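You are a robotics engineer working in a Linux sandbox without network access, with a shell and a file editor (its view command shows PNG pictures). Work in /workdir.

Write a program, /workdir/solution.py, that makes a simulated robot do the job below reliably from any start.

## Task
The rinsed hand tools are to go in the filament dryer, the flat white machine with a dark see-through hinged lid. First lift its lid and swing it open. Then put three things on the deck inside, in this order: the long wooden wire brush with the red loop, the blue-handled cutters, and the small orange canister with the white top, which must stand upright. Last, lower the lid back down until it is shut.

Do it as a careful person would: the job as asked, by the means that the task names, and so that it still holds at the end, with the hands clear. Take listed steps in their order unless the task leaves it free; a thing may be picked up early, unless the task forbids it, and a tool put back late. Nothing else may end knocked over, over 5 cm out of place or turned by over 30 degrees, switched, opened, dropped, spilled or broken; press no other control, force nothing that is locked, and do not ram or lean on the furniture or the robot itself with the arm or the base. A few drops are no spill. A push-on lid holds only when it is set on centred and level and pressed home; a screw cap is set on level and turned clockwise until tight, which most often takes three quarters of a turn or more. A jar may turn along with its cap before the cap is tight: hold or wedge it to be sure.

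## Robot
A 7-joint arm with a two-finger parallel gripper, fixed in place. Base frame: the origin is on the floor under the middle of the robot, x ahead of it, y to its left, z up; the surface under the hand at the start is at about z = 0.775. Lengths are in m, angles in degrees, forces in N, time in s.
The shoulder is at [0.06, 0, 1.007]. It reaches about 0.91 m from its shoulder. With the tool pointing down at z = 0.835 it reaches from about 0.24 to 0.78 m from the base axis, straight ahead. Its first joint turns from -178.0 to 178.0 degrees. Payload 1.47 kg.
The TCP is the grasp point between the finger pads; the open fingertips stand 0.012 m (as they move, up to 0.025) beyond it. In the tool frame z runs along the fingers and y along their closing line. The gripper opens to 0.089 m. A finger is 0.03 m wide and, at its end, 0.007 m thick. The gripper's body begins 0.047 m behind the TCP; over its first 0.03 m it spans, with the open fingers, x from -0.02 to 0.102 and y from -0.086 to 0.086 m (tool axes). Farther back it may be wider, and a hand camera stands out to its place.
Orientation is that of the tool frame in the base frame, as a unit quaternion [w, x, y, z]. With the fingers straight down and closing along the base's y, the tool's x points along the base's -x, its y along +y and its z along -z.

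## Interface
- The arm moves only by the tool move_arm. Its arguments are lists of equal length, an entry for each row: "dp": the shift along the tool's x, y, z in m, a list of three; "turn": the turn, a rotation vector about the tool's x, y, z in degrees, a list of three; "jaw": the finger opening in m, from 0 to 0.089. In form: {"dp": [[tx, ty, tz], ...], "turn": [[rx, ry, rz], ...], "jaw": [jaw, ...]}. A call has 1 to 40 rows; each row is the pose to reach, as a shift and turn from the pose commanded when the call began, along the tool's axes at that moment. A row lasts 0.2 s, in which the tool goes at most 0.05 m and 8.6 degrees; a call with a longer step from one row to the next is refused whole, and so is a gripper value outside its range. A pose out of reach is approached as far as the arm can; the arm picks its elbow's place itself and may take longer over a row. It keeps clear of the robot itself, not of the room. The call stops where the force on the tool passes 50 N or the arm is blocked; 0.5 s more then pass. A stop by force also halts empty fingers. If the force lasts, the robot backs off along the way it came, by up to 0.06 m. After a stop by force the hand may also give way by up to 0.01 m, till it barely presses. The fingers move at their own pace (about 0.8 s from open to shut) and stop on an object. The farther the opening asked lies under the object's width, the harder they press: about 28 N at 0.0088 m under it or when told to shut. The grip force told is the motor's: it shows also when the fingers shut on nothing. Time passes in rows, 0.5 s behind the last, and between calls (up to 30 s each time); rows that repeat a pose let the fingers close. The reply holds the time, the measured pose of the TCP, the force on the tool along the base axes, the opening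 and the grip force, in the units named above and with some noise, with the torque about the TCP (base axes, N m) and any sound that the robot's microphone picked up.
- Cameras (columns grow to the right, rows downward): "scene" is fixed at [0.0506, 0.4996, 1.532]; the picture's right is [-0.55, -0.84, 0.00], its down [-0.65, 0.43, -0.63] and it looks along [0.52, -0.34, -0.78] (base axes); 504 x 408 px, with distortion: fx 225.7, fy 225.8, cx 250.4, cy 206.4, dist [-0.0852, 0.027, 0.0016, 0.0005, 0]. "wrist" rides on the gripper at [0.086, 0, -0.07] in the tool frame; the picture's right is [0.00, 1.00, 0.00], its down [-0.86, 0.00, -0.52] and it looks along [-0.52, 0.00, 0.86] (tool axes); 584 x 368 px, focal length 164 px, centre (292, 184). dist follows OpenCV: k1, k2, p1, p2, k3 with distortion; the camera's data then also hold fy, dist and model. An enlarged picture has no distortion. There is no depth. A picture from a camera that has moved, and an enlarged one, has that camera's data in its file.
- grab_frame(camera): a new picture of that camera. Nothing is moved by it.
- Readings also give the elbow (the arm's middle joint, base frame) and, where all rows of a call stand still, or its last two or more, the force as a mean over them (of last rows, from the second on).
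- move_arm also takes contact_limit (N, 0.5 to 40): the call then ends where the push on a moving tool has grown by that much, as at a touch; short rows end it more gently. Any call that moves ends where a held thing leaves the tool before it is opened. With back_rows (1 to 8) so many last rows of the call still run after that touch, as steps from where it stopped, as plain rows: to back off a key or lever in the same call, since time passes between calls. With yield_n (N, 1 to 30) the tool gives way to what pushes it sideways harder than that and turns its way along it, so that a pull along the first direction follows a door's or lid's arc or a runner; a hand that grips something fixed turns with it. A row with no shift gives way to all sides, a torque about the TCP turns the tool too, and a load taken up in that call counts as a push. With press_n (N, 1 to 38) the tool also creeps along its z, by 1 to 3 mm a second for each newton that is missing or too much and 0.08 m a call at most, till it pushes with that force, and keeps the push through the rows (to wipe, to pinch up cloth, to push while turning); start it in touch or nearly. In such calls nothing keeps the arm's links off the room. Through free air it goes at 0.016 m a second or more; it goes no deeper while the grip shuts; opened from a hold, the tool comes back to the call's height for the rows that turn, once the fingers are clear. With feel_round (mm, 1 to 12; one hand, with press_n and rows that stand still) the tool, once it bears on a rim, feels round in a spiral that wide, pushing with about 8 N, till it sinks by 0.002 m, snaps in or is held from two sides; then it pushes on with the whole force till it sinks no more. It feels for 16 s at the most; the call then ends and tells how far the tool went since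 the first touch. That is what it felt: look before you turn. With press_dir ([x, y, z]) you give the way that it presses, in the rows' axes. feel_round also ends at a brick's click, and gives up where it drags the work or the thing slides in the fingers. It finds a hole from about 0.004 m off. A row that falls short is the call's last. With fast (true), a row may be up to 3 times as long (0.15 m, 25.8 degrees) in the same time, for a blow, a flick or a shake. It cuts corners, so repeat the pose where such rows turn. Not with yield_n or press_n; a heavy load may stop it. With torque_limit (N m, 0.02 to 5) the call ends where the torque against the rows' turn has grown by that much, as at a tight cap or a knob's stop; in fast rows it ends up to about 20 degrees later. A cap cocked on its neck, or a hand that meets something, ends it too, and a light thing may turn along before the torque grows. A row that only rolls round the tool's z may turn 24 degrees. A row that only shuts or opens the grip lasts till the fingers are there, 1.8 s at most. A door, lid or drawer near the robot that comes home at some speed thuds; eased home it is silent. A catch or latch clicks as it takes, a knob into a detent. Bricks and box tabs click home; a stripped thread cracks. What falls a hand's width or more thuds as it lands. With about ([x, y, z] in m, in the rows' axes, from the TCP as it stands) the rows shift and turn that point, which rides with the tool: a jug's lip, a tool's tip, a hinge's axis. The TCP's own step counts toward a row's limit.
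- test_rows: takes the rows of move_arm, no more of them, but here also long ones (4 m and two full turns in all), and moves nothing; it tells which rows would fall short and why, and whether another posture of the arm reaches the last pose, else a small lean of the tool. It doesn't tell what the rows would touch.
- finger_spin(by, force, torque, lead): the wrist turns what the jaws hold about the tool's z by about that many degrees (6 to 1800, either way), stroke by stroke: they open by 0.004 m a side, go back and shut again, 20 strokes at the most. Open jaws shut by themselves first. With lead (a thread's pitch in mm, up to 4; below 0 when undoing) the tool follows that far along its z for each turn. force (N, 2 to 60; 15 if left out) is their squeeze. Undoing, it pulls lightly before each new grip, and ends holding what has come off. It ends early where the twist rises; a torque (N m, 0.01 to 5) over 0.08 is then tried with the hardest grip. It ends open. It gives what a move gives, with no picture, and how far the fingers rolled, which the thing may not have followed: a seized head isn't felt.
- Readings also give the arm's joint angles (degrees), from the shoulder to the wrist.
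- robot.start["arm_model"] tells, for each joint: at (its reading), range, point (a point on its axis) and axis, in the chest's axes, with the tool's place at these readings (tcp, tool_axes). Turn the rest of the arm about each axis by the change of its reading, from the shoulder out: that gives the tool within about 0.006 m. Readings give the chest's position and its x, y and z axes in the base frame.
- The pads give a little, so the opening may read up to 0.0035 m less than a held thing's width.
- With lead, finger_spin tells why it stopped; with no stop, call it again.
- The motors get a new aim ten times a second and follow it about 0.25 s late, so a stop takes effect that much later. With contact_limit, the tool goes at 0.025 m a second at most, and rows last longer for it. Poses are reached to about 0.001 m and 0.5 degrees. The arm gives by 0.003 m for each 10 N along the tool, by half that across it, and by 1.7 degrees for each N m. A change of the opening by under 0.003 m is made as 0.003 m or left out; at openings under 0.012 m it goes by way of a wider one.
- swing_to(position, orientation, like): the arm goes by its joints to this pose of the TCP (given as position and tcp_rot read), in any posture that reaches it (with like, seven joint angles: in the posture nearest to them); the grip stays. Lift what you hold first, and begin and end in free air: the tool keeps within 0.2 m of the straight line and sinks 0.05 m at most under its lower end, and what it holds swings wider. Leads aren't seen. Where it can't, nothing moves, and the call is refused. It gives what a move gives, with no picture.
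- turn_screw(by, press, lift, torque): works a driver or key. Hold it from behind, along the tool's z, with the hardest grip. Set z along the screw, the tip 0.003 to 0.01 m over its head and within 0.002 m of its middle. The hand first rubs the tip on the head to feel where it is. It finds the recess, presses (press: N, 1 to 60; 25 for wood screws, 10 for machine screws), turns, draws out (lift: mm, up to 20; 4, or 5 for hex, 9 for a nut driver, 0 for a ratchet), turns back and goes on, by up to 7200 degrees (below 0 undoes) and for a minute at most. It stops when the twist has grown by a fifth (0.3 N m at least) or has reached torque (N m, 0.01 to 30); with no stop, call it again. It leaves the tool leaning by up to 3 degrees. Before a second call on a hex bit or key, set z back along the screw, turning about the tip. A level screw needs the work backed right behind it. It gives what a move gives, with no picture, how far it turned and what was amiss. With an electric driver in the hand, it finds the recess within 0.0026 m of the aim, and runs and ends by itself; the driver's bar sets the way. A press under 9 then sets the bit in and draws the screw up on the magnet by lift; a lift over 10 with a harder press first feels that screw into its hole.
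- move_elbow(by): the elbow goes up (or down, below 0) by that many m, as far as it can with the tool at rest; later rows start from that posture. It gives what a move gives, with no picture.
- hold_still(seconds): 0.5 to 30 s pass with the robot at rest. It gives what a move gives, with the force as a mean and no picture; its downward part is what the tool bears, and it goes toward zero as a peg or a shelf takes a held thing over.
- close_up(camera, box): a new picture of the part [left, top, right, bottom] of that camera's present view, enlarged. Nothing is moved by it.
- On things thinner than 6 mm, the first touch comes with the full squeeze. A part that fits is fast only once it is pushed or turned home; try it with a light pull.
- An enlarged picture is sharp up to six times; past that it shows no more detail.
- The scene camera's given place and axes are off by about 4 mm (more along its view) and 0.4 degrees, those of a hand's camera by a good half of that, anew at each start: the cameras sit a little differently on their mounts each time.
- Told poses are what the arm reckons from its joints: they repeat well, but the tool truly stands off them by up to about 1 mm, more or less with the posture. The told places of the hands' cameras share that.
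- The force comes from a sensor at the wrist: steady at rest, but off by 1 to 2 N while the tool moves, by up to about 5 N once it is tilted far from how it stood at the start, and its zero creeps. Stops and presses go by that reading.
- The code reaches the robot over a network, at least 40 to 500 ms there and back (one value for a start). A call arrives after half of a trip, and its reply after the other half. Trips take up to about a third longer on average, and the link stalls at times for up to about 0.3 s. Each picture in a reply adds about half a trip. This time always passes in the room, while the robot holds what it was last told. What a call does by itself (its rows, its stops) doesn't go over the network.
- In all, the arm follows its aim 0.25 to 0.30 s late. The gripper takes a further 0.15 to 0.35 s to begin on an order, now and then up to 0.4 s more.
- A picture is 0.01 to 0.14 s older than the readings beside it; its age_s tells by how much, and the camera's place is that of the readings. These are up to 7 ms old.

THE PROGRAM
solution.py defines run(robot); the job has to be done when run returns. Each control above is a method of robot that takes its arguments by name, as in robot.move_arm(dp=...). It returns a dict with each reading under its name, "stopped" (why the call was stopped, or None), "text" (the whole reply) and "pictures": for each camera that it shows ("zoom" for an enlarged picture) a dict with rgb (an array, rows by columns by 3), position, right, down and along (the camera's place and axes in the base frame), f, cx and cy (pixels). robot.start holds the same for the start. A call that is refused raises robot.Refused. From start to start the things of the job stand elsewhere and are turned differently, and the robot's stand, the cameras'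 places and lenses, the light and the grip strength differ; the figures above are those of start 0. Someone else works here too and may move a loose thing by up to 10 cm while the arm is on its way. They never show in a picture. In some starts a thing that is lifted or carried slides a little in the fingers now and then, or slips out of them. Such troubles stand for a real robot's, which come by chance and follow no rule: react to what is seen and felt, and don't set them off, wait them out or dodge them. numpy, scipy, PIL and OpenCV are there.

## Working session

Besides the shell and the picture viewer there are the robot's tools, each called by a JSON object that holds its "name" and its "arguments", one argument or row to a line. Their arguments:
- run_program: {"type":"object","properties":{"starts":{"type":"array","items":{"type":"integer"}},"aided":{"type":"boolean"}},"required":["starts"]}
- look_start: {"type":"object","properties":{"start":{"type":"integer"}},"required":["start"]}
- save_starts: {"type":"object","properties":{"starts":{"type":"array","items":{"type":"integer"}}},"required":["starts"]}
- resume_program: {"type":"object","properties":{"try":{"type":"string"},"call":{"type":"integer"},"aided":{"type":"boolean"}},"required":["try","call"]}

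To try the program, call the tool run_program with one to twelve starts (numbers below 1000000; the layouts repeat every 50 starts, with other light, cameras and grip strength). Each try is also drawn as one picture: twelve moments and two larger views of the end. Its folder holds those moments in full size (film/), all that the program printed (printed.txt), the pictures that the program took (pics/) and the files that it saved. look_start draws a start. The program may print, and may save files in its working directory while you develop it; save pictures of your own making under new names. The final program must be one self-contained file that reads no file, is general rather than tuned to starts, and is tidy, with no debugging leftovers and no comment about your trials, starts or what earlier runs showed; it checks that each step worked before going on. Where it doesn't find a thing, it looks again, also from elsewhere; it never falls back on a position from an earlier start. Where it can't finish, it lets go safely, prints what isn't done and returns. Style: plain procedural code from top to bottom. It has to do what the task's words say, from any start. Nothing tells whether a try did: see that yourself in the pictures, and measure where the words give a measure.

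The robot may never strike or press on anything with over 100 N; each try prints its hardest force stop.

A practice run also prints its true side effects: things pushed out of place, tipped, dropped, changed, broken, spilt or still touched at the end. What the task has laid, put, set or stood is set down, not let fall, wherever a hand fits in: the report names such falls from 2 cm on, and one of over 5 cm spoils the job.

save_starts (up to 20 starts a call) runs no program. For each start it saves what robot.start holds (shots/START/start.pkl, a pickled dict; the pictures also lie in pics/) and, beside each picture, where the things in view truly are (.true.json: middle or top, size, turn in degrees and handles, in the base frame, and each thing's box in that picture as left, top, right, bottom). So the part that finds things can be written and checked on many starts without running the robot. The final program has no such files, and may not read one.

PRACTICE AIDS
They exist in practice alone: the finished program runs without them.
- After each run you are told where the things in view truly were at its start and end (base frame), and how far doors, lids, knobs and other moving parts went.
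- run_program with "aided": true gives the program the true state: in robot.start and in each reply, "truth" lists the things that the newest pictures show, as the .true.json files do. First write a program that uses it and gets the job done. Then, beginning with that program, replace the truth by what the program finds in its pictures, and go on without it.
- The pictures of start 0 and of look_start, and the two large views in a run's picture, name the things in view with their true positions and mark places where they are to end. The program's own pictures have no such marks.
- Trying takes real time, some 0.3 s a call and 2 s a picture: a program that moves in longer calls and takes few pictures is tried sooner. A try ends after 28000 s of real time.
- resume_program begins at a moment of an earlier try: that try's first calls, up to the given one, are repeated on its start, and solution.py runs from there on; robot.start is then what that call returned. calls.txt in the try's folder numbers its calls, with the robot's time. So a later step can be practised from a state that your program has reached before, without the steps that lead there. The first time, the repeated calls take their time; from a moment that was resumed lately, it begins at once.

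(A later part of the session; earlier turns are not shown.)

```bash
cd /workdir && cat src/head.py src/a_kin.py src/b_move.py
```

```text
"""Open the filament dryer, lay the brush, the cutters and the canister on its deck, shut it.

Lengths are in m and angles in degrees. A pose is a point p and a matrix R whose columns are axes.
"""
from copy import copy
from itertools import product, takewhile
from types import SimpleNamespace

import cv2
import numpy as np
from scipy.spatial import KDTree
from scipy.spatial.transform import Rotation

X, Y, UP = np.eye(3)
BENCH = 0.775                       # height of the bench top
JAW_OPEN = 0.089
STRETCHED = 27.0                    # elbow angle at which the arm is as good as straight
SWIVELS = (-80, -60, -40, -20, 0, 25)   # third-joint angles that are tried for each pose
CAMERA = np.array([0.086, 0, -0.07])    # wrist camera in the tool frame
POLE = (-0.1, 0.165)                # the scene camera's pole on the robot's stand

# The dryer's own frame lies on the hinge: x towards the handle, y along the hinge, z up.
HINGE_HEIGHT = 0.052
HANDLE = np.array([0.285, 0, 0.06])
DECK = np.array([0.13, 0, 0.003])  # middle of the deck's top
INSIDE = 0.117                      # half the room inside the lid's walls
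LID_OPEN = 88.0
LID_SUNK = 76.0                     # as far as the open lid sinks back when the deck is loaded
LID_LEANING = 83.0                  # where the open jaws find the handle anywhere between the two

# Colours by hue, the hue's tolerance, least saturation and least brightness.
HUES = {"red": (0, 13, 0.45, 0.25), "orange": (30, 9, 0.76, 0.35), "wood": (34, 12, 0.22, 0.45),
        "brass": (43, 7, 0.6, 0.2), "yellow": (54, 9, 0.52, 0.25),
        "green": (140, 35, 0.38, 0.2), "blue": (220, 16, 0.42, 0.35)}
WOOD = np.array([0.86, 0.715, 0.53])    # the bench top's colour in neutral light
FOUND = 0.6                         # least likeness at which a thing counts as seen
CLEAR = 0.7                         # likeness from which no better sighting is sought
UNKNOWN = 0.25                      # how well a hidden point counts as fitting any colour


class Unfinished(Exception):
    """A step that could not be done."""


# ---------------------------------------------------------------- geometry

def turn(axis, degrees):
    """Rotation matrix about an axis; an array of angles gives a stack of matrices."""
    return Rotation.from_rotvec(np.multiply.outer(np.radians(degrees), axis)).as_matrix()


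def heading(yaw):
    return np.array([np.cos(np.radians(yaw)), np.sin(np.radians(yaw)), 0.0])


def yaw_of(R):
    return np.degrees(np.arctan2(R[1, 0], R[0, 0]))


def wrap(degrees):
    return (degrees + 180) % 360 - 180


def rotation_vector(R):
    return Rotation.from_matrix(R).as_rotvec()


def hand_axes(yaw, lean=0.0, roll=0.0):
    """Tool axes: pointing down with the camera towards yaw, then tipped towards the camera's
    side by lean (about the closing line), then rolled about the level line of yaw."""
    return turn(UP, yaw) @ turn(X, roll) @ turn(Y, -lean) @ np.diag([1.0, -1.0, -1.0])


# ---------------------------------------------------------------- arm model

def load_arm(start):
    model, chest = start["arm_model"], np.array(start["chest position"])
    axes = np.array(model["axis"])
    axes /= np.linalg.norm(axes, axis=1, keepdims=True)
    cross = np.cross(np.eye(3), axes[:, None])
    low, high = np.array(model["range"]).T
    return SimpleNamespace(at=np.array(model["at"]), low=low, high=high, axes=axes, cross=cross,
                           points=np.array(model["point"]) + chest, tcp=np.array(model["tcp"]) + chest,
                           tool=Rotation.from_matrix(np.array(model["tool_axes"]).T).as_matrix())


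def forward(arm, q):
    """TCP, tool axes, joint points and joint axes for each row of joint angles."""
    angle = np.radians(np.atleast_2d(q) - arm.at)[:, :, None, None]
    turns = np.eye(3) + np.sin(angle) * arm.cross + (1 - np.cos(angle)) * (arm.cross @ arm.cross)
    R, shift = np.tile(np.eye(3), (len(angle), 1, 1)), np.zeros((len(angle), 3))
    points, axes = [], []
    for j in range(7):
        points.append(R @ arm.points[j] + shift)
        axes.append(R @ arm.axes[j])
        R = R @ turns[:, j]
        shift = points[-1] - R @ arm.points[j]
    return R @ arm.tcp + shift, R @ arm.tool, np.stack(points, 1), np.stack(axes, 1)


def inverse(arm, p, R, q, rounds, keep_swivel=False):
    """Joint angles for the poses by least joint motion from q (as the robot follows rows), and
    which of them are reached. With keep_swivel the third joint, which swings the elbow, stays."""
    q = np.array(q, float)
    for _ in range(rounds):
        tcp, tool, points, axes = forward(arm, q)
        error = np.hstack([p - tcp, 0.3 * rotation_vector(R @ tool.transpose(0, 2, 1))])
        J = np.concatenate([np.cross(axes, tcp[:, None] - points), 0.3 * axes], 2)
        if keep_swivel:
            J[:, 2] = 0
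        step = (J @ np.linalg.solve(J.transpose(0, 2, 1) @ J + 5e-5 * np.eye(6), error[..., None]))[..., 0]
        q += np.degrees(step * np.minimum(1, 0.4 / (np.abs(step).max(1, keepdims=True) + 1e-9)))
        q[:, 3] = np.maximum(q[:, 3], STRETCHED)
    return q, np.linalg.norm(error, axis=1) < 5e-4


def postures(arm, p, R, swivel):
    """Joint angles for the poses with the third joint at swivel, and which of them are reached."""
    offset = p - arm.points[0]
    bearing = np.degrees(np.arctan2(offset[:, 1], offset[:, 0]))
    hand_yaw = np.degrees(np.arctan2(R[:, 0, 1], -R[:, 1, 1]))
    q = np.zeros((len(p), 7))
    q[:] = 0, 35, 0, 80, 0, 70, 0
    q[:, 0], q[:, 2], q[:, 4], q[:, 6] = bearing - 0.7 * swivel, swivel, -0.5 * swivel, bearing - hand_yaw
    q, reached = inverse(arm, p, R, q, 14, keep_swivel=True)
    q[:, 6] = wrap(q[:, 6])
    return q, reached


def joint_room(arm, q):
    """Degrees left to the nearest joint stop or to the stretched elbow."""
    return np.minimum(np.minimum(q - arm.low, arm.high - q).min(1), 1.3 * (q[:, 3] - STRETCHED))


def arm_balls(arm, q):
    """Centres and radii of balls that cover the links, for each row of joint angles."""
    _, _, points, axes = forward(arm, q)
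    shoulder, elbow, wrist = points[:, 1], points[:, 3], points[:, 4]
    forearm = wrist - 0.255 * axes[:, 4]
    balls = [(shoulder + a * axes[:, 2] + b * axes[:, 1], 0.056)
             for a, b in ((0, 0.08), (0.07, 0.07), (0.13, 0.03), (0.18, 0), (0.225, 0))]
    balls += [(elbow + b * axes[:, 3], 0.048) for b in (-0.09, -0.055, -0.015, 0.025)]
    balls += [(forearm + b * axes[:, 3], 0.048) for b in (-0.085, -0.045, 0)]
    balls += [((elbow + forearm) / 2 - 0.095 * axes[:, 3], 0.045)]
    balls += [(wrist - a * axes[:, 4] + b * axes[:, 5], 0.047)
              for a, b in ((0.2, 0), (0.15, 0), (0.1, -0.02), (0.05, -0.04), (0, -0.045), (0, 0), (0, 0.03))]
    return np.stack([b[0] for b in balls], 1), np.array([b[1] for b in balls])


def hand_balls(jaw):
    """Balls (x, y, z, radius in the tool frame) that cover the hand down to the finger roots."""
    balls = [(0, 0, -0.25, 0.045), (0, 0, -0.21, 0.045), (0, 0, -0.17, 0.045),
             (0.09, 0, -0.078, 0.024), (0.06, 0, -0.115, 0.016), (-0.042, 0, -0.105, 0.024)]
    for side in (-1, 1):
        balls += [(0, side * 0.014, -0.13, 0.038), (0, side * 0.026, -0.1, 0.03), (0, side * 0.028, -0.072, 0.026),
                  (0, side * (0.028 + jaw / 2), -0.056, 0.016), (0, side * (0.009 + jaw / 2), -0.032, 0.012)]
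    return np.array(balls)


def finger_tip(jaw):
    """How far the fingertips stand beyond the TCP at an opening."""
    return 0.0255 - 2.7 * (jaw - 0.019) ** 2


def finger_balls(jaw):
    return np.array([(x, side * (jaw / 2 + 0.004), finger_tip(jaw) - back, 0.005)
                     for side in (-1, 1) for x in (-0.011, 0, 0.011) for back in (0.005, 0.02)])


def distance(solid, points):
    """Signed distance of points from a box, or from an upright cylinder (two half sizes)."""
    local = (points - solid.centre) @ solid.axes
    if len(solid.half) == 2:
        local = np.stack([np.hypot(local[..., 0], local[..., 1]), local[..., 2]], -1)
    outside = np.abs(local) - solid.half
    return np.linalg.norm(np.maximum(outside, 0), axis=-1) + np.minimum(outside.max(-1), 0)


def box(centre, axes, half):
    return SimpleNamespace(centre=np.array(centre), axes=axes, half=np.array(half))


def cylinder(x, y, bottom, radius, height):
    return box([x, y, bottom + height / 2], np.eye(3), [radius, height / 2])


def column(solid):
    """An upright solid with the air above it."""
    return box(solid.centre, solid.axes, np.r_[solid.half[:-1], 1])


def gap(solids, centres, radii):
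    """Least gap between the solids and each row of balls."""
    least = np.full(len(centres), 1.0)
    for solid in solids:
        least = np.minimum(least, (distance(solid, centres) - radii).min(1))
    return least


def tool_gap(solids, p, R, balls):
    return gap(solids, p[:, None] + balls[:, :3] @ R.transpose(0, 2, 1), balls[:, 3])


# ---------------------------------------------------------------- the things and the room

def resting(patterns, axes, height, grips, is_round=False, righting=None, onward=None):
    """A way to lie: how it looks, the thing's axes at yaw 0, its origin's height, and its grips. A grip
    is a point (x, y, z), the direction of the part there, how far the pads turn the thing, and a cost.
    The wrong way up has a way to take it (grip, flip, lean) for righting it, or a way to lie that leads on."""
    return SimpleNamespace(patterns=patterns, axes=axes, height=height, grips=np.array(grips, float),
                           is_round=is_round, righting=righting, onward=onward)


def brush_shape():
    label_up, label_down, on_bristles, on_back = brush_patterns()
    middle, head = [(0.012, 0, 0, 0, 0, 0), (0.03, 0, 0, 0, 0, 0.4)], (0.078, -0.0085, 0, 0, 0, 2.5)
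    return SimpleNamespace(
        name="brush", jaws=(0.046, 0.028), widths=(0.008, 0.038), rolls=range(-10, 11, 5), lean_cost=0.0002, rightings=6,
        balls=np.vstack([chain([(-0.097, 0, 0), (0.099, 0, 0)], 0.008, 0.014),
                         chain([(0.05, -0.017, 0), (0.095, -0.017, 0)], 0.008, 0.014),
                         chain([(-0.075, -0.011, 0.003), (-0.055, -0.009, 0.003)], 0.007, 0.03)]),
        rests=[resting([label_up], np.eye(3), 0.008, middle + [(-0.05, -0.002, 0, 0, -12, 4), head]),
               resting([label_down], turn(X, 168), 0.011, middle + [(-0.05, -0.002, 0, 0, 12, 4), head], righting=(3, 180, 60)),
               resting([on_bristles], turn(X, 90), 0.022, middle + [head], onward=resting([], turn(X, 55), 0.022, [])),
               resting([on_back], turn(X, -64), 0.01, middle, onward=resting([], turn(X, -24), 0.012, []))])


def cutters_shape():
    grips = [(-0.012, side * 0.03, 0, skew - side * 25.5, skew, abs(skew) / 15) for side in (1, -1) for skew in (0, -24, 24)]
    return SimpleNamespace(
        name="cutters", jaws=(0.038, 0.024), widths=(0.005, 0.02), rolls=(-5, 0, 5), lean_cost=0.0006, rightings=np.inf,
        balls=np.vstack([chain(cutters_handle(1), 0.005, 0.01), chain(cutters_handle(-1), 0.005, 0.01),
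                         chain([(0.03, 0, 0), (0.055, 0, 0)], 0.007, 0.01)]),
        rests=[resting([cutters_pattern()], np.eye(3), 0.005, grips)])


def canister_shape():
    standing, toppled, upturned = canister_patterns()
    all_round = [(0, 0, 0.003, yaw, 0, 0) for yaw in range(0, 180, 12)]
    on_side = resting(toppled, turn(Y, 90), 0.022, [(0, 0, 0, 0, 0, 0), (0, 0, 0, 90, 0, 1)], righting=(0, 180, 60))
    return SimpleNamespace(
        name="canister", jaws=(0.08, 0.06), widths=(0.036, 0.056), rolls=(0,), lean_cost=0.0003, rightings=np.inf,
        balls=np.array([(*0.012 * heading(yaw)[:2], z, 0.012) for yaw in range(0, 360, 60) for z in (-0.014, 0.014)]),
        rests=[resting(standing, np.eye(3), 0.026, all_round, is_round=True), on_side,
               resting(upturned, turn(Y, 180), 0.026, all_round, is_round=True, onward=on_side)])


def lying(shape, rest, x, y, floor, yaw):
    """A thing as it lies on a level floor."""
    return SimpleNamespace(shape=shape, rest=rest, floor=floor, yaw=yaw, leans=False, jaw=shape.jaws[0],
                           p=np.array([x, y, floor + rest.height]), R=turn(UP, yaw) @ rest.axes)


def leaning(job, shape, rest, x, y, yaw):
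    """A thing as it settles over a place, leaning on what stands there."""
    tilts = grid(range(-48, 49, 4), range(-48, 49, 4), [0]).T
    R = turn(UP, yaw) @ Rotation.from_rotvec(np.radians(tilts)).as_matrix() @ rest.axes
    points = shape.balls[:, :3] @ R.transpose(0, 2, 1) + (x, y, 0)
    bottoms, ground = points[..., 2] - shape.balls[:, 3], np.full(points.shape[:2], BENCH)
    for solid in dryer_solids(job.dryer) + job.spools + thing_solids(job, shape):
        if distance(column(solid), np.array([x, y, 0])) < 0.11:
            ground = np.maximum(ground, (distance(column(solid), points) < 0) * (solid.centre[2] + solid.half[-1]))
    height = (ground - bottoms).max(1)
    best = np.argmin(height + 1e-4 * np.linalg.norm(tilts, axis=1))
    thing = lying(shape, rest, x, y, height[best] + bottoms[best].min(), yaw)
    thing.p[2], thing.R = height[best], R[best]
    thing.leans = height[best] > 0.012 + rest.height + (deck_middle(job)[2] if over_dryer(job, thing.p) else BENCH)
    return thing


def placed(balls, p, R):
    return np.column_stack([p + balls[:, :3] @ R.T, balls[:, 3]])


def ball_solids(balls):
    return [cylinder(x, y, z - r, r, 2 * r) for x, y, z, r in balls]


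def lid_axes(dryer, angle):
    return dryer.R @ turn(Y, -np.asarray(angle, float))


def dryer_solids(dryer):
    return [box(dryer.p + dryer.R @ (0.13, 0, -0.027), dryer.R, (0.128, 0.125, 0.025)),
            box(dryer.p + dryer.R @ (0.286, 0, -0.02), dryer.R, (0.024, 0.125, 0.032))]


def lid_solids(dryer, angle):
    lid = lid_axes(dryer, angle)
    return [box(dryer.p + lid @ (0.13, 0, 0.04), lid, (0.125, 0.124, 0.041)),
            box(dryer.p + lid @ (0.272, 0, 0.06), lid, (0.019, 0.049, 0.006))]


def thing_solids(job, but=None):
    return [solid for thing in job.seen.values() if thing.shape is not but
            for solid in ball_solids(placed(thing.shape.balls, thing.p, thing.R))]


def room(job, lid=None):
    """Everything to keep off, apart from the bench top and the three things. With lid, the lid
    stands at that angle and its handle is left out. The open lid may have sunk back a little."""
    solids = job.stand + job.spools + job.bottles
    if job.dryer is None:
        return solids
    solids = solids + dryer_solids(job.dryer)
    if lid is not None:
        return solids + lid_solids(job.dryer, lid)[:1]
    angles = {job.lid, min(job.lid, max(LID_SUNK, job.lid - job.sunk))}
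    return solids + [solid for angle in angles for solid in lid_solids(job.dryer, angle)]


# ---------------------------------------------------------------- moving

def measured(job):
    w, x, y, z = job.reply["tcp_rot"]
    return np.array(job.reply["position"]), Rotation.from_quat([x, y, z, w]).as_matrix()


def note(job, reply, aim=None):
    """Take in a reply and keep track of the commanded pose. Tells whether the move ran to its end."""
    job.reply, job.q = reply, np.array(reply["joint angles"])
    whole = not reply["stopped"] and not any(key.startswith("out of reach") for key in reply)
    job.p, job.R = aim if whole and aim else measured(job)
    return whole


def glide(job, poses, step=0.03, **options):
    """Move the tool through the poses on straight lines."""
    rows, (p0, R0) = [], (job.p, job.R)
    for p, R in poses:
        twist = rotation_vector(R0.T @ R)
        count = int(max(np.linalg.norm(p - p0) / step, np.degrees(np.linalg.norm(twist)) / 6)) + 1
        rows += [(p0 + (p - p0) * t, R0 @ Rotation.from_rotvec(twist * t).as_matrix())
                 for t in np.arange(1, count + 1) / count]
        p0, R0 = p, R
    for first in range(0, len(rows), 40):
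        part = rows[first:first + 40]
        reply = job.robot.move_arm(dp=[(job.R.T @ (p - job.p)).tolist() for p, _ in part],
                                   turn=[np.degrees(rotation_vector(job.R.T @ R)).tolist() for _, R in part],
                                   jaw=[job.jaw] * len(part), **options)
        if not note(job, reply, part[-1]):
            return False
    return True


def set_jaw(job, opening):
    """Open or shut the fingers and give the width at which they stand."""
    job.jaw = float(opening)
    glide(job, [(job.p, job.R)])
    return job.reply["gripper_width"]


def bench_solid():
    return box((0, 0, BENCH - 1), np.eye(3), (5, 5, 1))


def rate_routes(job, q, goal):
    """Cost of coming near things on each route (rows of joint angles), and by how much it comes too
    near at worst. It also costs when the load hangs over the dryer's controls or the spools."""
    flat = np.vstack([job.q, goal, q.reshape(-1, 7)])
    p, R, _, _ = forward(job.arm, flat)
    solids = room(job) + thing_boxes(job) + [bench_solid()]
    balls = np.vstack([hand_balls(job.jaw), finger_balls(job.jaw)[::2], job.load])
    beneath = dryer_solids(job.dryer)[1:] + job.spools if len(job.load) else []
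    gaps = np.column_stack([gap(solids, *arm_balls(job.arm, flat)), tool_gap(solids, p, R, balls),
                            tool_gap([column(solid) for solid in beneath], p, R, job.load)])
    wanted = np.minimum((0.035, 0.025, 0.015), gaps[:2].min(0) - 0.002)
    lack = np.maximum(wanted - gaps[2:], 0).reshape(len(q), -1, 3)
    worst = lack[..., :2].max((1, 2))
    return 2000 * lack.sum((1, 2)) + 20000 * worst, worst


def joint_length(corners):
    return np.linalg.norm(np.diff(corners, axis=1) * (1, 1, 0.7, 1, 0.5, 0.7, 0.2), axis=2).sum(1)


def route(job, goal):
    """Joint waypoints to the goal posture that keep the arm, the hand and its load clear, or None."""
    t = np.linspace(0, 1, 9)[1:, None]
    middle = np.array([job.q + (goal - job.q) / 3, goal - (goal - job.q) / 3])
    spread, random = np.full((2, 7), 14.0), np.random.default_rng(0)
    tries = middle[None]
    for generation in range(9):
        tries = np.clip(tries, job.arm.low + 4, job.arm.high - 4)
        tries[..., 3] = np.maximum(tries[..., 3], STRETCHED + 4)
        corners = np.concatenate([np.tile(job.q, (len(tries), 1, 1)), tries, np.tile(goal, (len(tries), 1, 1))], 1)
        cost, lack = rate_routes(job, corners[:, :-1, None] + np.diff(corners, axis=1)[:, :, None] * t, goal)
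        order = np.argsort(cost + joint_length(corners))
        best, worst_lack = tries[order[0]], lack[order[0]]
        if worst_lack < 0.001 and (generation == 0 or generation >= 4):
            break
        if generation:
            middle, spread = tries[order[:12]].mean(0), tries[order[:12]].std(0) + 2
        tries = np.vstack([best[None], middle + spread * random.standard_normal((120, 2, 7))])
    if worst_lack > 0.012:
        return None
    return [*best, goal] if generation else [goal]


def level_route(job, goal):
    """Joint waypoints that carry the load level and low to the goal posture, or None. The line is
    bowed and raised no more than need be, and the hand and the elbow turn early, evenly or late."""
    (p0, p1), (R0, R1), _, _ = forward(job.arm, [job.q, goal])
    axis = np.cross(R0 @ R1[2], UP)
    tilt = np.degrees(np.arccos(np.clip(R0[2] @ R1[2], -1, 1)))
    axis /= np.linalg.norm(axis) + 1e-12
    spin = yaw_of(R1 @ R0.T @ turn(axis, -tilt))
    aside = np.cross(UP, p1 - p0) / (np.linalg.norm((p1 - p0)[:2]) + 1e-9)
    spins, bow, rise, hand_pace, elbow_pace = grid((spin, spin - np.copysign(360, spin)), np.arange(-6, 7) * 0.03,
                                                   (0, 0.025, 0.06, 0.12), (0.6, 1, 2), (0.5, 1, 2, 4))
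    q, fit = [np.tile(job.q, (len(spins), 1))], np.ones(len(spins), bool)
    for t in np.linspace(0, 1, 17)[1:]:
        p = p0 + (p1 - p0) * t + np.sin(np.pi * t) * (bow[:, None] * aside + rise[:, None] * UP)
        R = turn(UP, spins * t ** hand_pace) @ turn(axis, tilt * t ** hand_pace) @ R0
        guess = q[-1].copy()
        guess[:, 2] = job.q[2] + (goal - job.q)[2] * t ** elbow_pace
        posture, reached = inverse(job.arm, p, R, guess, 5, keep_swivel=True)
        fit &= reached & (joint_room(job.arm, posture) > 2)
        q.append(posture)
    fit &= np.abs(q[-1] - goal).max(1) < 5
    if not fit.any():
        return None
    q = np.stack(q, 1)[fit]
    cost, lack = rate_routes(job, q, goal)
    best = np.argmin(cost + joint_length(q) + (500 * np.abs(bow) + 1000 * rise)[fit])
    debug('level', spins[fit][best].round(), bow[fit][best], rise[fit][best], hand_pace[fit][best], elbow_pace[fit][best], round(lack[best], 3), cost[best].round())
    return list(q[best, 2::2]) if lack[best] < 0.012 else None


def thing_boxes(job, but=None):
    boxes = []
    for thing in job.seen.values():
        if thing.shape is not but:
            balls = thing.shape.balls
            low, high = (balls[:, :3] - balls[:, 3:]).min(0), (balls[:, :3] + balls[:, 3:]).max(0)
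            boxes.append(box(thing.p + thing.R @ (low + high) / 2, thing.R, (high - low) / 2))
    return boxes


def travel(job, goal):
    """Swing through free air to a posture, in legs short enough to follow the checked route."""
    corners = (level_route(job, goal) if len(job.load) else None) or route(job, goal)
    if corners is None:
        return False
    for corner in corners:
        start = job.q
        legs = int(np.abs(corner - start)[:6].max() / 30) + 1
        for t in np.arange(1, legs + 1) / legs:
            q = start + (corner - start) * t
            p, R, _, _ = forward(job.arm, q)
            x, y, z, w = Rotation.from_matrix(R[0]).as_quat().tolist()
            try:
                reply = job.robot.swing_to(position=p[0].tolist(), orientation=[w, x, y, z], like=q.tolist())
            except job.robot.Refused as e:
                debug('refused', e)
                return False
            if len(job.load): debug('   via', p[0], np.round(q), reply['clock'])
            if not note(job, reply, (p[0], R[0])):
                return False
    debug_swing(job, q)
    return True


# ---------------------------------------------------------------- choosing among ways to move

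def shortfall(value, least, plenty):
    """Cost that grows from 0 at plenty to 1 at least, and is endless below that."""
    return np.where(value < least, np.inf, (np.maximum(plenty - value, 0) / (plenty - least)) ** 2)


def rate(job, stages, swivel):
    """Cost of each way through the stages, and the posture in which it begins. A stage holds the
    poses of all ways, and the solids that the links and the hand must miss there."""
    cost, ways = np.full(len(swivel), np.inf), np.arange(len(swivel))
    first, reached = postures(job.arm, stages[0].p, stages[0].R, swivel)
    q, worst = first, np.zeros((len(swivel), 3))
    for stage in stages:
        p, R = stage.p[ways], stage.R[ways]
        if stage is not stages[0]:
            q, reached = inverse(job.arm, p, R, q, 6)
        solids = stage.solids + [bench_solid()]
        worst = np.maximum(worst, np.column_stack([
            shortfall(np.where(reached, joint_room(job.arm, q), 0), 4, 25),
            2 * shortfall(gap(solids, *arm_balls(job.arm, q)), 0.012, 0.055),
            2 * shortfall(tool_gap(solids, p, R, hand_balls(stage.jaw)), 0.003, 0.025)]))
        fit = np.isfinite(worst).all(1)
        ways, q, worst = ways[fit], q[fit], worst[fit]
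        if not len(ways):
            return cost, first
    cost[ways] = worst.sum(1) + 0.003 * np.abs(swivel[ways])
    return cost, first


def stage(p, R, solids, jaw=JAW_OPEN):
    return SimpleNamespace(p=p + np.zeros((len(R), 3)), R=R, solids=solids, jaw=jaw)


def grid(*choices):
    """All combinations of the choices, as one array for each."""
    return np.array(list(product(*choices)), float).T


def effort(change):
    """Cost of each change of the joint angles."""
    return np.abs(change) @ (1, 1, 1, 1, 1, 1, 0.5) / 1000


def travel_to_best(job, cost, first):
    """Go to where the cheapest way that has a route begins, and give that way's index."""
    for way in np.argsort(cost)[:4]:
        if np.isfinite(cost[way]) and travel(job, first[way]):
            return way
    return None


def go_and_view(job, target, distance, yaws=range(0, 360, 30)):
    """Bring the wrist camera to look down on a point from that far, as squarely as it can."""
    yaw, slant, dip, swivel = grid(yaws, (-30, -15, 0, 15), (5, 20), SWIVELS)
    R = hand_axes(yaw, dip - slant + 10)
    eye = target + distance * (turn(UP, yaw) @ turn(Y, slant) @ UP)
    cost, first = rate(job, [stage(eye - R @ CAMERA, R, room(job) + thing_boxes(job))], swivel)
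    return travel_to_best(job, cost + effort(first - job.q) + 0.02 * np.abs(slant) + 0.01 * dip, first) is not None
```

```bash
cd /workdir && sed -n 1,300p src/d_job.py
```

```text
# ---------------------------------------------------------------- the lid

def handle_poses(job, angle, side, lean, pitch, follow):
    """Tool poses that hold the handle bar at a lid angle. The bar rolls between the pads, so the
    tool need follow only a part of the lid's turn."""
    R = job.dryer.R @ turn(Y, -(pitch + follow * angle)) @ hand_axes(90 * side, lean)
    return job.dryer.p + lid_axes(job.dryer, angle) @ HANDLE - 0.008 * R[..., 2], R


def reach_handle(job, goal):
    """Bring the open fingers over the handle in a way that lets the lid be swung to the goal."""
    *ways, swivel = grid((-1, 1), range(-30, 31, 10), (-8, 0, 8), (0, 0.15, 0.3), SWIVELS)
    angles = np.linspace(job.lid, goal, 7)
    stages = [stage(*handle_poses(job, angle, *ways), room(job, angle), 0.03) for angle in angles]
    above = [stage(end.p - 0.06 * end.R[..., 2], end.R, end.solids) for end in (stages[0], stages[-1])]
    cost, first = rate(job, above[:1] + stages + above[1:], swivel)
    cost += effort(first - job.q) + 0.015 * np.abs(ways[1]) + 0.02 * np.abs(ways[2]) + 0.5 * np.abs(ways[3] - 0.15)
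    way = travel_to_best(job, cost, first)
    debug('handle way', None if way is None else (np.array(ways)[:, way], swivel[way], cost[way]))
    return None if way is None else [choice[way] for choice in ways]


def force(job):
    return np.array(job.reply["wrist_force"])


def held_angle(job, give):
    p, R = measured(job)
    x, _, z = job.dryer.R.T @ (p + 0.008 * R[:, 2] - give - job.dryer.p)
    return np.degrees(np.arctan2(z, x) - np.arctan2(HANDLE[2], HANDLE[0]))


def swing_lid(job, goal):
    """Take the handle and swing the lid towards the goal angle, till it is there or resists."""
    way = reach_handle(job, goal)
    if way is None:
        return
    p, R = handle_poses(job, job.lid, *way)
    set_jaw(job, 0.028 if job.lid < 45 else JAW_OPEN)
    glide(job, [(p - 0.05 * R[:, 2], R)])
    rest, give = force(job), np.zeros(3)
    going = glide(job, [(p, R)], contact_limit=6)
    if going and job.lid > LID_SUNK:
        job.lid = LID_SUNK
        going = glide(job, [handle_poses(job, job.lid, *way)], contact_limit=12)
    going = going and 0.006 < set_jaw(job, 0) < 0.018
    debug_state(job, 'handle gripped')
    job.sunk = 2.0
    while going and job.lid != goal:
        onward = lid_axes(job.dryer, job.lid) @ np.cross(HANDLE, Y) / np.linalg.norm(HANDLE)
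        strain = force(job) - rest
        give += 0.00015 * (strain - onward * (strain @ onward))
        left = goal - job.lid
        end = goal if abs(left) <= 3 else job.lid + np.sign(left) * min(15, abs(left) - 2)
        angles = np.linspace(job.lid, end, 8)[1:]
        poses = [(p + give, R) for p, R in (handle_poses(job, angle, *way) for angle in angles)]
        whole = glide(job, poses, contact_limit=11 if left > 0 else 6)
        job.lid = end if whole else held_angle(job, give)
        going = whole and job.reply["gripper_width"] > 0.006
        debug_state(job, f'lid {job.lid:.1f} give {give}')
    set_jaw(job, 0.03)
    glide(job, [(job.p - 0.06 * job.R[:, 2], job.R)], step=0.015)
    set_jaw(job, JAW_OPEN)
    debug_state(job, 'handle left')


def open_lid(job):
    for _ in range(3):
        swing_lid(job, LID_OPEN)
        if job.lid > LID_SUNK + 5 and look_at_deck(job):
            return
        look_at_lid(job)
    raise Unfinished("the lid would not open")


def shut_lid(job):
    """Ease the lid home, and tell whether it came all the way down."""
    job.lid = LID_LEANING
    for _ in range(3):
        swing_lid(job, -1.2)
        if job.lid < 10:
            break
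        look_at_lid(job)
        if job.lid == 0:
            break
    return job.lid < 1.2


# ---------------------------------------------------------------- room on the deck

def wall_gap(job, shape, p, R):
    """Gap between a thing and the lid's walls (their corners are rounded) once the lid is shut."""
    points = p[:, None] + shape.balls[:, :3] @ R.transpose(0, 2, 1)
    outside = np.abs((points - job.dryer.p) @ job.dryer.R - DECK)[..., :2] - (INSIDE - 0.025)
    beyond = np.linalg.norm(np.maximum(outside, 0), axis=-1) + np.minimum(outside.max(-1), 0) - 0.025
    return (-beyond - shape.balls[:, 3]).min(1)


def on_deck(thing):
    return thing.floor > BENCH + 0.03


def deck_rest(thing):
    """How a thing is to lie on the deck. The brush goes in as it lies, if it can't be turned over."""
    return thing.shape.rests[0] if thing.shape.rightings > 0 else thing.rest


def lies_well(job, thing):
    """Whether the thing is on the deck, the right way up, on nothing else and clear of the lid's walls."""
    if thing is None or not on_deck(thing) or thing.rest is not deck_rest(thing):
        return False
    shape, p, R = thing.shape, thing.p[None], thing.R[None]
    earlier = [job.seen[other.name] for other in takewhile(lambda other: other is not shape, job.shapes)]
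    beneath = [solid for other in earlier for solid in ball_solids(placed(other.shape.balls, other.p, other.R))]
    return wall_gap(job, shape, p, R)[0] > 0.004 and tool_gap(beneath, p, R, shape.balls)[0] > -0.006 and not thing.leans


def count_laid(job):
    """Keep on the tally only the things that, from the first on, still lie well."""
    while not all(lies_well(job, job.seen.get(shape.name)) for shape in job.shapes[:job.laid]):
        job.laid -= 1


def deck_spots(job, thing):
    """Poses of the thing on the deck, with a cost for lying near the lid's walls or the others."""
    shape, rest = thing.shape, deck_rest(thing)
    offsets = np.arange(-0.07, 0.071, 0.01)
    x, y, yaw = grid(offsets, offsets, range(0, 360, 15))
    p = job.dryer.p + (DECK + np.column_stack([x, y, 0 * x + rest.height])) @ job.dryer.R.T
    R = job.dryer.R @ turn(UP, yaw) @ rest.axes
    cost = shortfall(wall_gap(job, shape, p, R), 0.012, 0.03) + 3 * np.hypot(x, y)
    near = np.isfinite(cost)
    p, R, cost, kind = p[near], R[near], cost[near], (yaw + (x > 0.005) + 2 * (y > 0.005))[near]
    cost += shortfall(tool_gap(thing_solids(job, shape), p, R, shape.balls), 0.004, 0.025)
    best = [np.argmin(np.where(kind == one, cost, np.inf)) for one in np.unique(kind[cost < cost.min() + 0.9])]
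    return p[best], R[best], cost[best]


def bench_spots(job, thing, rest, count):
    """Poses on the bare bench, within easy reach and out of the way of the thing that is due, in which
    a thing can be put down for a while. The wrong way up, it is laid so that it can then be righted."""
    places = job.bench_map[from_base(job.bench_map - job.home) < 0.33]
    place, yaw = grid(range(len(places)), range(0, 360, 15))
    p, R = places[place.astype(int)] + rest.height * UP, turn(UP, yaw) @ rest.axes
    solids, balls = room(job) + thing_boxes(job, thing.shape), thing.shape.balls
    cost = 5 + 5 * np.abs(from_base(p) - 0.58) + shortfall(tool_gap(solids, p, R, balls), 0.015, 0.07)
    points = p[:, None] + balls[:, :3] @ R.transpose(0, 2, 1)
    cost += shortfall(-KDTree(job.bench_map[job.bare, :2]).query(points[..., :2])[0].max(1), -0.04, -0.022)
    due = job.seen.get(job.shapes[job.laid].name)
    if due is not None and due.shape is not thing.shape:
        cost += 3 * shortfall(from_base(p - due.p), 0.1, 0.32)
    best = np.argsort(cost)[:1500]
    p, R, cost = p[best], R[best], cost[best]
    if rest.righting:
        (hold_p,), (hold_R,) = hold_of(lying(thing.shape, rest, 0, 0, BENCH, 0), *np.c_[[*rest.righting, 0]])
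        taking = [stage(p + R @ hold_p + height * UP, R @ hold_R, solids, thing.shape.jaws[0]) for height in (0.075, 0)]
        cost += np.minimum(np.min([rate(job, taking, np.full(len(p), swivel))[0] for swivel in SWIVELS[::2]], 0), 8)
    best = np.argsort(cost)[:count]
    return p[best], R[best], cost[best]


def rate_places(job, thing, hold_p, hold_R):
    """For each hold (the tool's pose in the thing's frame) the cheapest way to set the thing down, on the
    deck if it is due and the hold allows: its cost, the posture over the spot and the tool's pose there."""
    shape = thing.shape
    spots = [bench_spots(job, thing, thing.rest.onward or thing.rest, 48)]
    spots += [deck_spots(job, thing)] if shape is job.shapes[job.laid] else []
    spot_p, spot_R, spot_cost = map(np.concatenate, zip(*spots))
    hold, spot, swivel = grid(range(len(hold_p)), range(len(spot_p)), (-40, 0, 40))
    hold, spot = hold.astype(int), spot.astype(int)
    p, R = spot_p[spot] + (spot_R[spot] @ hold_p[hold, :, None])[..., 0], spot_R[spot] @ hold_R[hold]
    solids = room(job) + thing_boxes(job, shape)
    jaw = shape.widths[1] + 0.01
    cost, first = rate(job, [stage(p + height * UP, R, solids, jaw) for height in (0.04, 0)], swivel)
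    fit = np.isfinite(cost)
    cost[fit] += shortfall(tool_gap(thing_solids(job, shape), p[fit], R[fit], finger_balls(jaw)), 0, 0.012)
    cost = (cost + spot_cost[spot] + (2 * effort(first - job.q) if len(job.load) else 0)).reshape(len(hold_p), -1)
    best = cost.argmin(1) + np.arange(len(hold_p)) * cost.shape[1]
    return [SimpleNamespace(cost=cost.flat[k], q=first[k], p=p[k], R=R[k], spot=spot_p[spot[k]]) for k in best]


# ---------------------------------------------------------------- picking up and setting down

def grip_poses(thing, grip, flip, lean, roll):
    """Tool poses for grips on a thing, with the fingertips just clear of what it lies on."""
    grips = thing.rest.grips[grip.astype(int)]
    R = hand_axes(thing.yaw + grips[:, 3] + flip, lean, roll)
    tip = finger_tip(thing.shape.widths[0])
    corners = np.array([(x, y * (thing.jaw / 2 + 0.005), tip) for x in (-0.0135, 0.0135) for y in (-1, 1)])
    lowest = (corners @ R.transpose(0, 2, 1))[..., 2].min(1)
    point = thing.p + grips[:, :3] @ thing.R.T
    back = np.maximum((thing.floor + 0.0003 - point[:, 2] - lowest) / -R[:, 2, 2], 0)
    return point - back[:, None] * R[..., 2], R


def hold_of(thing, grip, flip, lean, roll):
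    """The tool's pose in the thing's frame once the pads have squared the thing up."""
    grips = thing.rest.grips[grip.astype(int)]
    p, _ = grip_poses(thing, grip, flip, lean, roll)
    back = np.linalg.norm(thing.p + grips[:, :3] @ thing.R.T - p, axis=1, keepdims=True)
    R = thing.R.T @ hand_axes(thing.yaw + grips[:, 3] - grips[:, 4] + flip, lean)
    return grips[:, :3] - back * R[..., 2], R


def draw_length(job, thing):
    """How far a thing has to be drawn back along its length to come out from under the spools."""
    balls = placed(thing.shape.balls, thing.p, thing.R)
    lengths = np.arange(0, 0.2, 0.005)
    free = gap(job.spools, balls[:, :3] - lengths[:, None, None] * heading(thing.yaw), balls[:, 3])
    return 0.0 if free[0] > 0 or thing.leans else lengths[np.argmax(free > 0.02)]


def lift_poses(job, thing, p, R, pitch, swing):
    """Tool poses that lift the thing from its grip. One that lies under a spool is only drawn out and
    levelled again, its far end low, tilting by pitch and turning by swing to miss what lies behind it."""
    poses, length, along = [], draw_length(job, thing), heading(thing.yaw)
    if not length:
        return [(p + max(0.04, BENCH + 0.085 - thing.floor) * UP, R)]
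    end = thing.p + along * thing.shape.balls[:, 0].max()
    for drawn, tilted in ((0.1, 0.4), (0.3, 0.65), (0.5, 0.8), (0.75, 0.9), (1, 1), (1, 0)):
        tilt = turn(UP, swing * drawn) @ turn(np.cross(UP, along), pitch * tilted)
        poses.append((end + (tilt @ (p - end)[..., None])[..., 0] - drawn * length * along + 0.007 * UP, tilt @ R))
    return poses


def pick_ways(job, thing):
    """Ways (grip, flip, lean, roll, pitch, swing, swivel) to take a thing; to draw it out, by its near end."""
    grips, exits = range(len(thing.rest.grips)), ((0,), (0,))
    if draw_length(job, thing):
        grips, exits = [thing.rest.grips[:, 0].argmin()], ((0, 12, 24), range(-45, 46, 15))
    return grid(grips, (0, 180), range(-30, 61, 10), thing.shape.rolls, *exits, SWIVELS)


def turns_over(thing, ways):
    """Which ways take the upturned brush so that it can be turned end over end."""
    upturned = thing.shape.name == "brush" and thing.rest is not deck_rest(thing) and not thing.leans
    return upturned and (ways[:3].T == thing.rest.righting).all(1)


def rate_picks(job, thing, ways):
    """Cost and first posture of each way to take the thing, counting in how well it can then be put down."""
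    shape = thing.shape
    grip, flip, lean, roll, pitch, swing, swivel = ways
    p, R = grip_poses(thing, grip, flip, lean, roll)
    others, solids = thing_solids(job, shape), room(job) + thing_boxes(job, shape)
    lifts = lift_poses(job, thing, p, R, pitch, swing)
    stages = [stage(p + 0.075 * UP, R, solids), stage(p, R, solids, thing.jaw)]
    cost, first = rate(job, stages + [stage(*pose, solids, shape.widths[1]) for pose in lifts], swivel)
    cost += thing.rest.grips[grip.astype(int), 5] + 0.015 * pitch + 0.008 * np.abs(swing)
    cost += shape.lean_cost * lean ** 2 + 0.005 * np.maximum(-lean, 0) + 0.006 * roll ** 2
    fit = np.flatnonzero(np.isfinite(cost))
    near = others + job.spools + job.bottles + dryer_solids(job.dryer)[int(on_deck(thing)):]
    cost[fit] += 3 * shortfall(tool_gap(near, p[fit], R[fit], finger_balls(thing.jaw)), -0.001, 0.01)
    for failed in job.failed:
        cost += 1.5 * ((ways[:2].T == failed[:2]).all(1) & (np.abs(lean - failed[2]) < 15))
    if draw_length(job, thing):
        gaps = []
        for lift_p, lift_R in lifts:
            moved = lift_R[fit] @ R[fit].transpose(0, 2, 1)
            thing_p = lift_p[fit] + (moved @ (thing.p - p[fit])[..., None])[..., 0]
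            gaps.append(np.minimum(tool_gap(others + job.bottles, thing_p, moved @ thing.R, shape.balls),
                                   tool_gap(others, lift_p[fit], lift_R[fit], finger_balls(thing.jaw))))
        cost[fit] += shortfall(np.min(gaps, 0), 0.002, 0.02) + shortfall(gaps[-1], 0.006, 0.04)
    elif len(fit):
        matters = np.array([[not thing.rest.is_round]] * 2 + [[True]])
        kinds, kind = np.unique(ways[:3, fit] * matters, axis=1, return_inverse=True)
        places = rate_places(job, thing, *hold_of(thing, *kinds, 0 * kinds[0]))
        kind, onward = kind.ravel(), np.array([place.cost for place in places])
        onward = onward[kind] + effort(np.array([place.q for place in places])[kind] - first[fit])
        cost[fit] += np.where(turns_over(thing, ways[:, fit]), 0, onward)
    return cost, first


def holds(job, shape):
    return shape.widths[0] < job.reply["gripper_width"] < shape.widths[1]


def let_go(job):
    """Open the fingers a little, rise clear and open them wide."""
    set_jaw(job, max(job.jaw, min(JAW_OPEN, job.reply["gripper_width"] + 0.016)))
    job.load = np.zeros((0, 4))
    along_pads = UP - job.R[:, 1] * job.R[2, 1]
    glide(job, [(job.p + 0.035 * along_pads + height * UP, job.R) for height in (0, 0.035)], step=0.015)
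    set_jaw(job, JAW_OPEN)


def approach(job, thing):
    """Bring the hand over the thing in the best way to take it, and look at it from there. Gives the
    thing as it shows now and the way, or None twice if it is gone or can't be taken so."""
    ways = pick_ways(job, thing)
    for thing.jaw in thing.shape.jaws:
        cost, first = rate_picks(job, thing, ways)
        best = travel_to_best(job, cost + effort(first - job.q), first)
        if best is not None:
            break
    job.failed.append(ways[:, cost.argmin() if best is None else best])
    if best is None:
        debug('no way to pick', cost.min())
```

```bash
cd /workdir && sed -n 300,530p src/d_job.py
```

```text
        debug('no way to pick', cost.min())
        del job.seen[thing.shape.name]
        return None, None
    debug('pick', thing.shape.name, ways[:, best], first[best], thing.jaw, cost[best])
    now = sight(job, look(job), thing)
    if now is None or not same_place(now, thing):
        return None, None
    now.jaw, ways = thing.jaw, pick_ways(job, now)
    ways = ways[:, (ways[:4].T == job.failed[-1][:4]).all(1)]
    ways[-1] = job.q[2]
    cost = rate_picks(job, now, ways)[0] if ways.size else np.array([np.inf])
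    return (now, ways[:, [cost.argmin()]]) if np.isfinite(cost.min()) else (None, None)


def drag_clear(job, thing):
    """Set the shut fingertips on a thing that they can't get round, and drag it away from what hems it in.
    Tells whether it could be reached."""
    solids, shifts = room(job) + thing_boxes(job, thing.shape), turn(UP, range(0, 360, 15)) @ (0.045 * X)
    gaps = [tool_gap(solids, thing.p + share * shifts, thing.R[None], thing.shape.balls) for share in (0.3, 1)]
    shift = shifts[np.argmax(sum(gaps))]
    flip, lean, roll, swivel = grid((0, 180), range(-30, 31, 15), (-10, 0, 10), SWIVELS)
    R = hand_axes(thing.yaw + flip, lean, roll)
    p = thing.p + thing.R @ thing.rest.grips[0, :3] - finger_tip(0) * R[..., 2]
    path = [stage(p + 0.09 * UP, R, solids), stage(p, R, solids, 0), stage(p + shift, R, solids, 0)]
    cost, first = rate(job, path, swivel)
    way = travel_to_best(job, cost + effort(first - job.q) + 0.02 * np.abs(lean) + 0.03 * np.abs(roll), first)
    debug('drag', way, shift)
    if way is None:
        return False
    del job.seen[thing.shape.name]
    set_jaw(job, 0.004)
    glide(job, [(p[way], R[way])], step=0.005, contact_limit=2.5)
    debug_state(job, f'touched {job.p - p[way]}')
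    glide(job, [(job.p + shift, job.R)], step=0.004, press_n=4, press_dir=(-job.R[2]).tolist(), contact_limit=15)
    debug_state(job, 'dragged')
    glide(job, [(job.p + 0.08 * UP, job.R)])
    set_jaw(job, JAW_OPEN)
    return True


def pick_up(job, thing):
    """Grip the thing and lift it. Gives the hold, or None when it has to be taken afresh."""
    shape = thing.shape
    now, way = approach(job, thing)
    if now is None:
        return None
    p, R = grip_poses(now, *way[:4])
    lifts = [(to[0], axes[0]) for to, axes in lift_poses(job, now, p, R, *way[4:6])]
    del job.seen[shape.name]
    set_jaw(job, now.jaw)
    glide(job, [(p[0] + 0.055 * UP, R[0])])
    glide(job, [(p[0], R[0])], step=0.01, contact_limit=3)
    debug_state(job, f'down {job.p - p[0]}')
    if np.linalg.norm(job.p - p[0]) < 0.005:
        set_jaw(job, 0)
        debug_state(job, 'gripped')
        if holds(job, shape):
            job.failed = []
        if holds(job, shape) and draw_length(job, now):
            glide(job, lifts, step=0.01, contact_limit=12)
            debug_state(job, 'drawn')
            job.last_seen[shape.name] = job.p
        elif holds(job, shape) and glide(job, lifts, step=0.01) and holds(job, shape):
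            debug_state(job, 'lifted')
            hold_p, hold_R = hold_of(now, *way[:4])
            job.load = placed(shape.balls, -hold_R[0].T @ hold_p[0], hold_R[0].T)
            return SimpleNamespace(p=hold_p, R=hold_R, thing=now, way=way, q=job.q)
    debug_state(job, 'pick over' if holds(job, shape) else 'pick failed')
    put_down(job, shape, p[0][2])
    return None


def put_down(job, shape, height):
    """Lower a held thing till it bears, which should be with the TCP at that height, and let go.
    Tells whether it stayed in the hand all the way."""
    held = job.jaw == 0 and holds(job, shape)
    if held:
        glide(job, [(np.r_[job.p[:2], height - 0.015], job.R)], step=0.003, contact_limit=2.5)
        debug_state(job, f'lowered {job.p[2] - height:.4f}')
        held = holds(job, shape)
    if not held:
        job.slipped.add(shape.name)
        job.last_seen[shape.name] = job.p
    let_go(job)
    return held


def turn_over(job, hold):
    """Turn the brush, held by its head, end over end: set it on its tail, slanting and the right way
    up, and ease the head down to the bench while it swivels between the pads. Tells whether it went so."""
    shape = hold.thing.shape
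    spot_p, spot_R, spot_cost = bench_spots(job, hold.thing, shape.rests[0], 200)
    spot, swivel = grid(range(len(spot_p)), SWIVELS)
    spot, tail = spot.astype(int), -0.1 * X
    head, solids = shape.rests[0].grips[hold.thing.rest.righting[0], :3], room(job) + thing_boxes(job)
    stages = []
    for slant, lean, height in zip((50, 50, 40, 30, 20, 10, 0), (-70, -70, -55, -40, -25, -10, 5), (0.04, 0, 0, 0, 0, 0, 0)):
        R = spot_R[spot] @ hand_axes(0, lean)
        p = spot_p[spot] + spot_R[spot] @ (tail + turn(Y, -slant) @ (head - tail)) + height * UP
        stages.append(stage(p - 0.018 * R[..., 2], R, solids, shape.jaws[0]))
    cost, first = rate(job, stages, swivel)
    way = travel_to_best(job, cost + spot_cost[spot] + effort(first - job.q), first)
    debug('turn over', way is not None and (cost[way], spot_cost[spot[way]]))
    if way is None:
        return False
    glide(job, [(part.p[way], part.R[way]) for part in stages[1:]], step=0.006, contact_limit=10)
    debug_state(job, f'turned {job.p - stages[-1].p[way]}')
    put_down(job, shape, stages[-1].p[way, 2])
    job.last_seen[shape.name] = spot_p[spot[way]]
    return True


def carry(job, hold):
    """Bring the held thing over the spot where it is best set down. Gives the place, or None."""
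    for _ in range(3):
        place, = rate_places(job, hold.thing, hold.p, hold.R)
        debug('place', place.cost, place.q, job.dryer.R.T @ (place.spot - job.dryer.p) - DECK)
        if not (np.isfinite(place.cost) and travel(job, place.q) and holds(job, hold.thing.shape)):
            debug_state(job, 'not carried')
            return None
        before, laid = dict(job.seen), job.laid
        glance_at_deck(job)
        count_laid(job)
        if job.laid < laid:
            return None
        if all(same_place(job.seen[name], before[name]) for name in before):
            return place
    return None


def in_the_way(job, thing):
    """The thing on the bench, if any, without which this one is much easier to take."""
    def cost_without(*others):
        cleared = copy(job)
        cleared.seen = {name: kept for name, kept in job.seen.items() if all(kept is not other for other in others)}
        return min(rate_picks(cleared, thing, pick_ways(job, thing))[0].min(), 20)

    near = [other for other in job.seen.values()
            if other is not thing and not on_deck(other) and np.linalg.norm(other.p - thing.p) < 0.3]
    if not near or not job.clearings or cost_without() < cost_without(*near) + 1:
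        return None
    job.clearings -= 1
    return min(near, key=lambda other: cost_without(other) + np.linalg.norm(other.p - thing.p))


def lay_next(job):
    """Try to bring the thing that is due to the deck, or do what has to be done first."""
    for shape in job.shapes[job.laid:]:
        if shape.name not in job.seen:
            search(job, shape)
    thing = job.seen[job.shapes[job.laid].name]
    if draw_length(job, thing) or len(job.failed) >= 2:
        thing = in_the_way(job, thing) or thing
    flat_on_bench = not (thing.rest.is_round or thing.leans or on_deck(thing) or draw_length(job, thing))
    if len(job.failed) >= 3 and flat_on_bench and drag_clear(job, thing):
        job.failed = []
        return
    shape, hold = thing.shape, pick_up(job, thing)
    if hold is None:
        return
    shape.rightings -= hold.thing.rest is not shape.rests[0]
    if turns_over(hold.thing, hold.way) and turn_over(job, hold):
        return
    place = carry(job, hold)
    if place is None:
        if holds(job, shape):
            travel(job, hold.q)
        put_down(job, shape, hold.thing.p[2])
        return
    job.last_seen[shape.name] = place.spot
    arrived = put_down(job, shape, place.p[2])
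    if over_dryer(job, place.spot):
        job.laid += arrived
        job.sunk += 3
        look_at_deck(job)
        debug_placed(job, shape, place.spot)
        count_laid(job)


def load_deck(job):
    """Lay the things in their order. When one has to be laid again, the later ones follow it."""
    count_laid(job)
    for _ in range(24):
        if job.laid == len(job.shapes):
            return
        lay_next(job)
    raise Unfinished(f"the {job.shapes[job.laid].name} could not be brought to the deck")


def begin(robot):
    """All that is known of the robot and the room, as it stands at the start."""
    x, y, z = robot.start["pictures"]["scene"]["position"]
    bench_map = patch(np.arange(-0.3, 0.91, 0.03), np.arange(-0.9, 0.91, 0.03), BENCH)
    job = SimpleNamespace(robot=robot, arm=load_arm(robot.start), camera_offset=np.zeros(3),
                          jaw=JAW_OPEN, load=np.zeros((0, 4)),
                          stand=[cylinder(*POLE, 0, 0.03, 2), cylinder(x, y, z - 0.04, 0.05, 0.4)],
                          dryer=None, lid=0.0, sunk=0.0, spools=[], bottles=[],
                          bench_map=bench_map, bare=np.zeros(len(bench_map), bool), home=None,
                          shapes=(brush_shape(), cutters_shape(), canister_shape()),
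                          seen={}, last_seen={}, slipped=set(), failed=[], clearings=4, laid=0)
    note(job, robot.start)
    debug_keep(job, 'start', robot.start)
    return job


def give_up(job, reason):
    """Lower whatever is still held till it bears, let go, and say what isn't done."""
    if job.jaw == 0:
        glide(job, [(np.r_[job.p[:2], BENCH], job.R)], step=0.005, contact_limit=2.5)
        let_go(job)
    left = [f"{shape.name} not laid" for shape in job.shapes[job.laid:]] + ["lid not shut"] * int(job.lid > 1.2)
    print(f"Not done ({reason}):", ", ".join(left) or "the end could not be checked")


def run(robot):
    job = begin(robot)
    try:
        survey(job)
        for _ in range(3):
            open_lid(job)
            load_deck(job)
            if shut_lid(job) and all_inside(job):
                print("Done: the three things are in the dryer and its lid is shut.")
                return
        give_up(job, "the lid would not shut on the three things")
    except (Unfinished, robot.Refused) as reason:
        give_up(job, reason)
    finally:
        debug_save()
```

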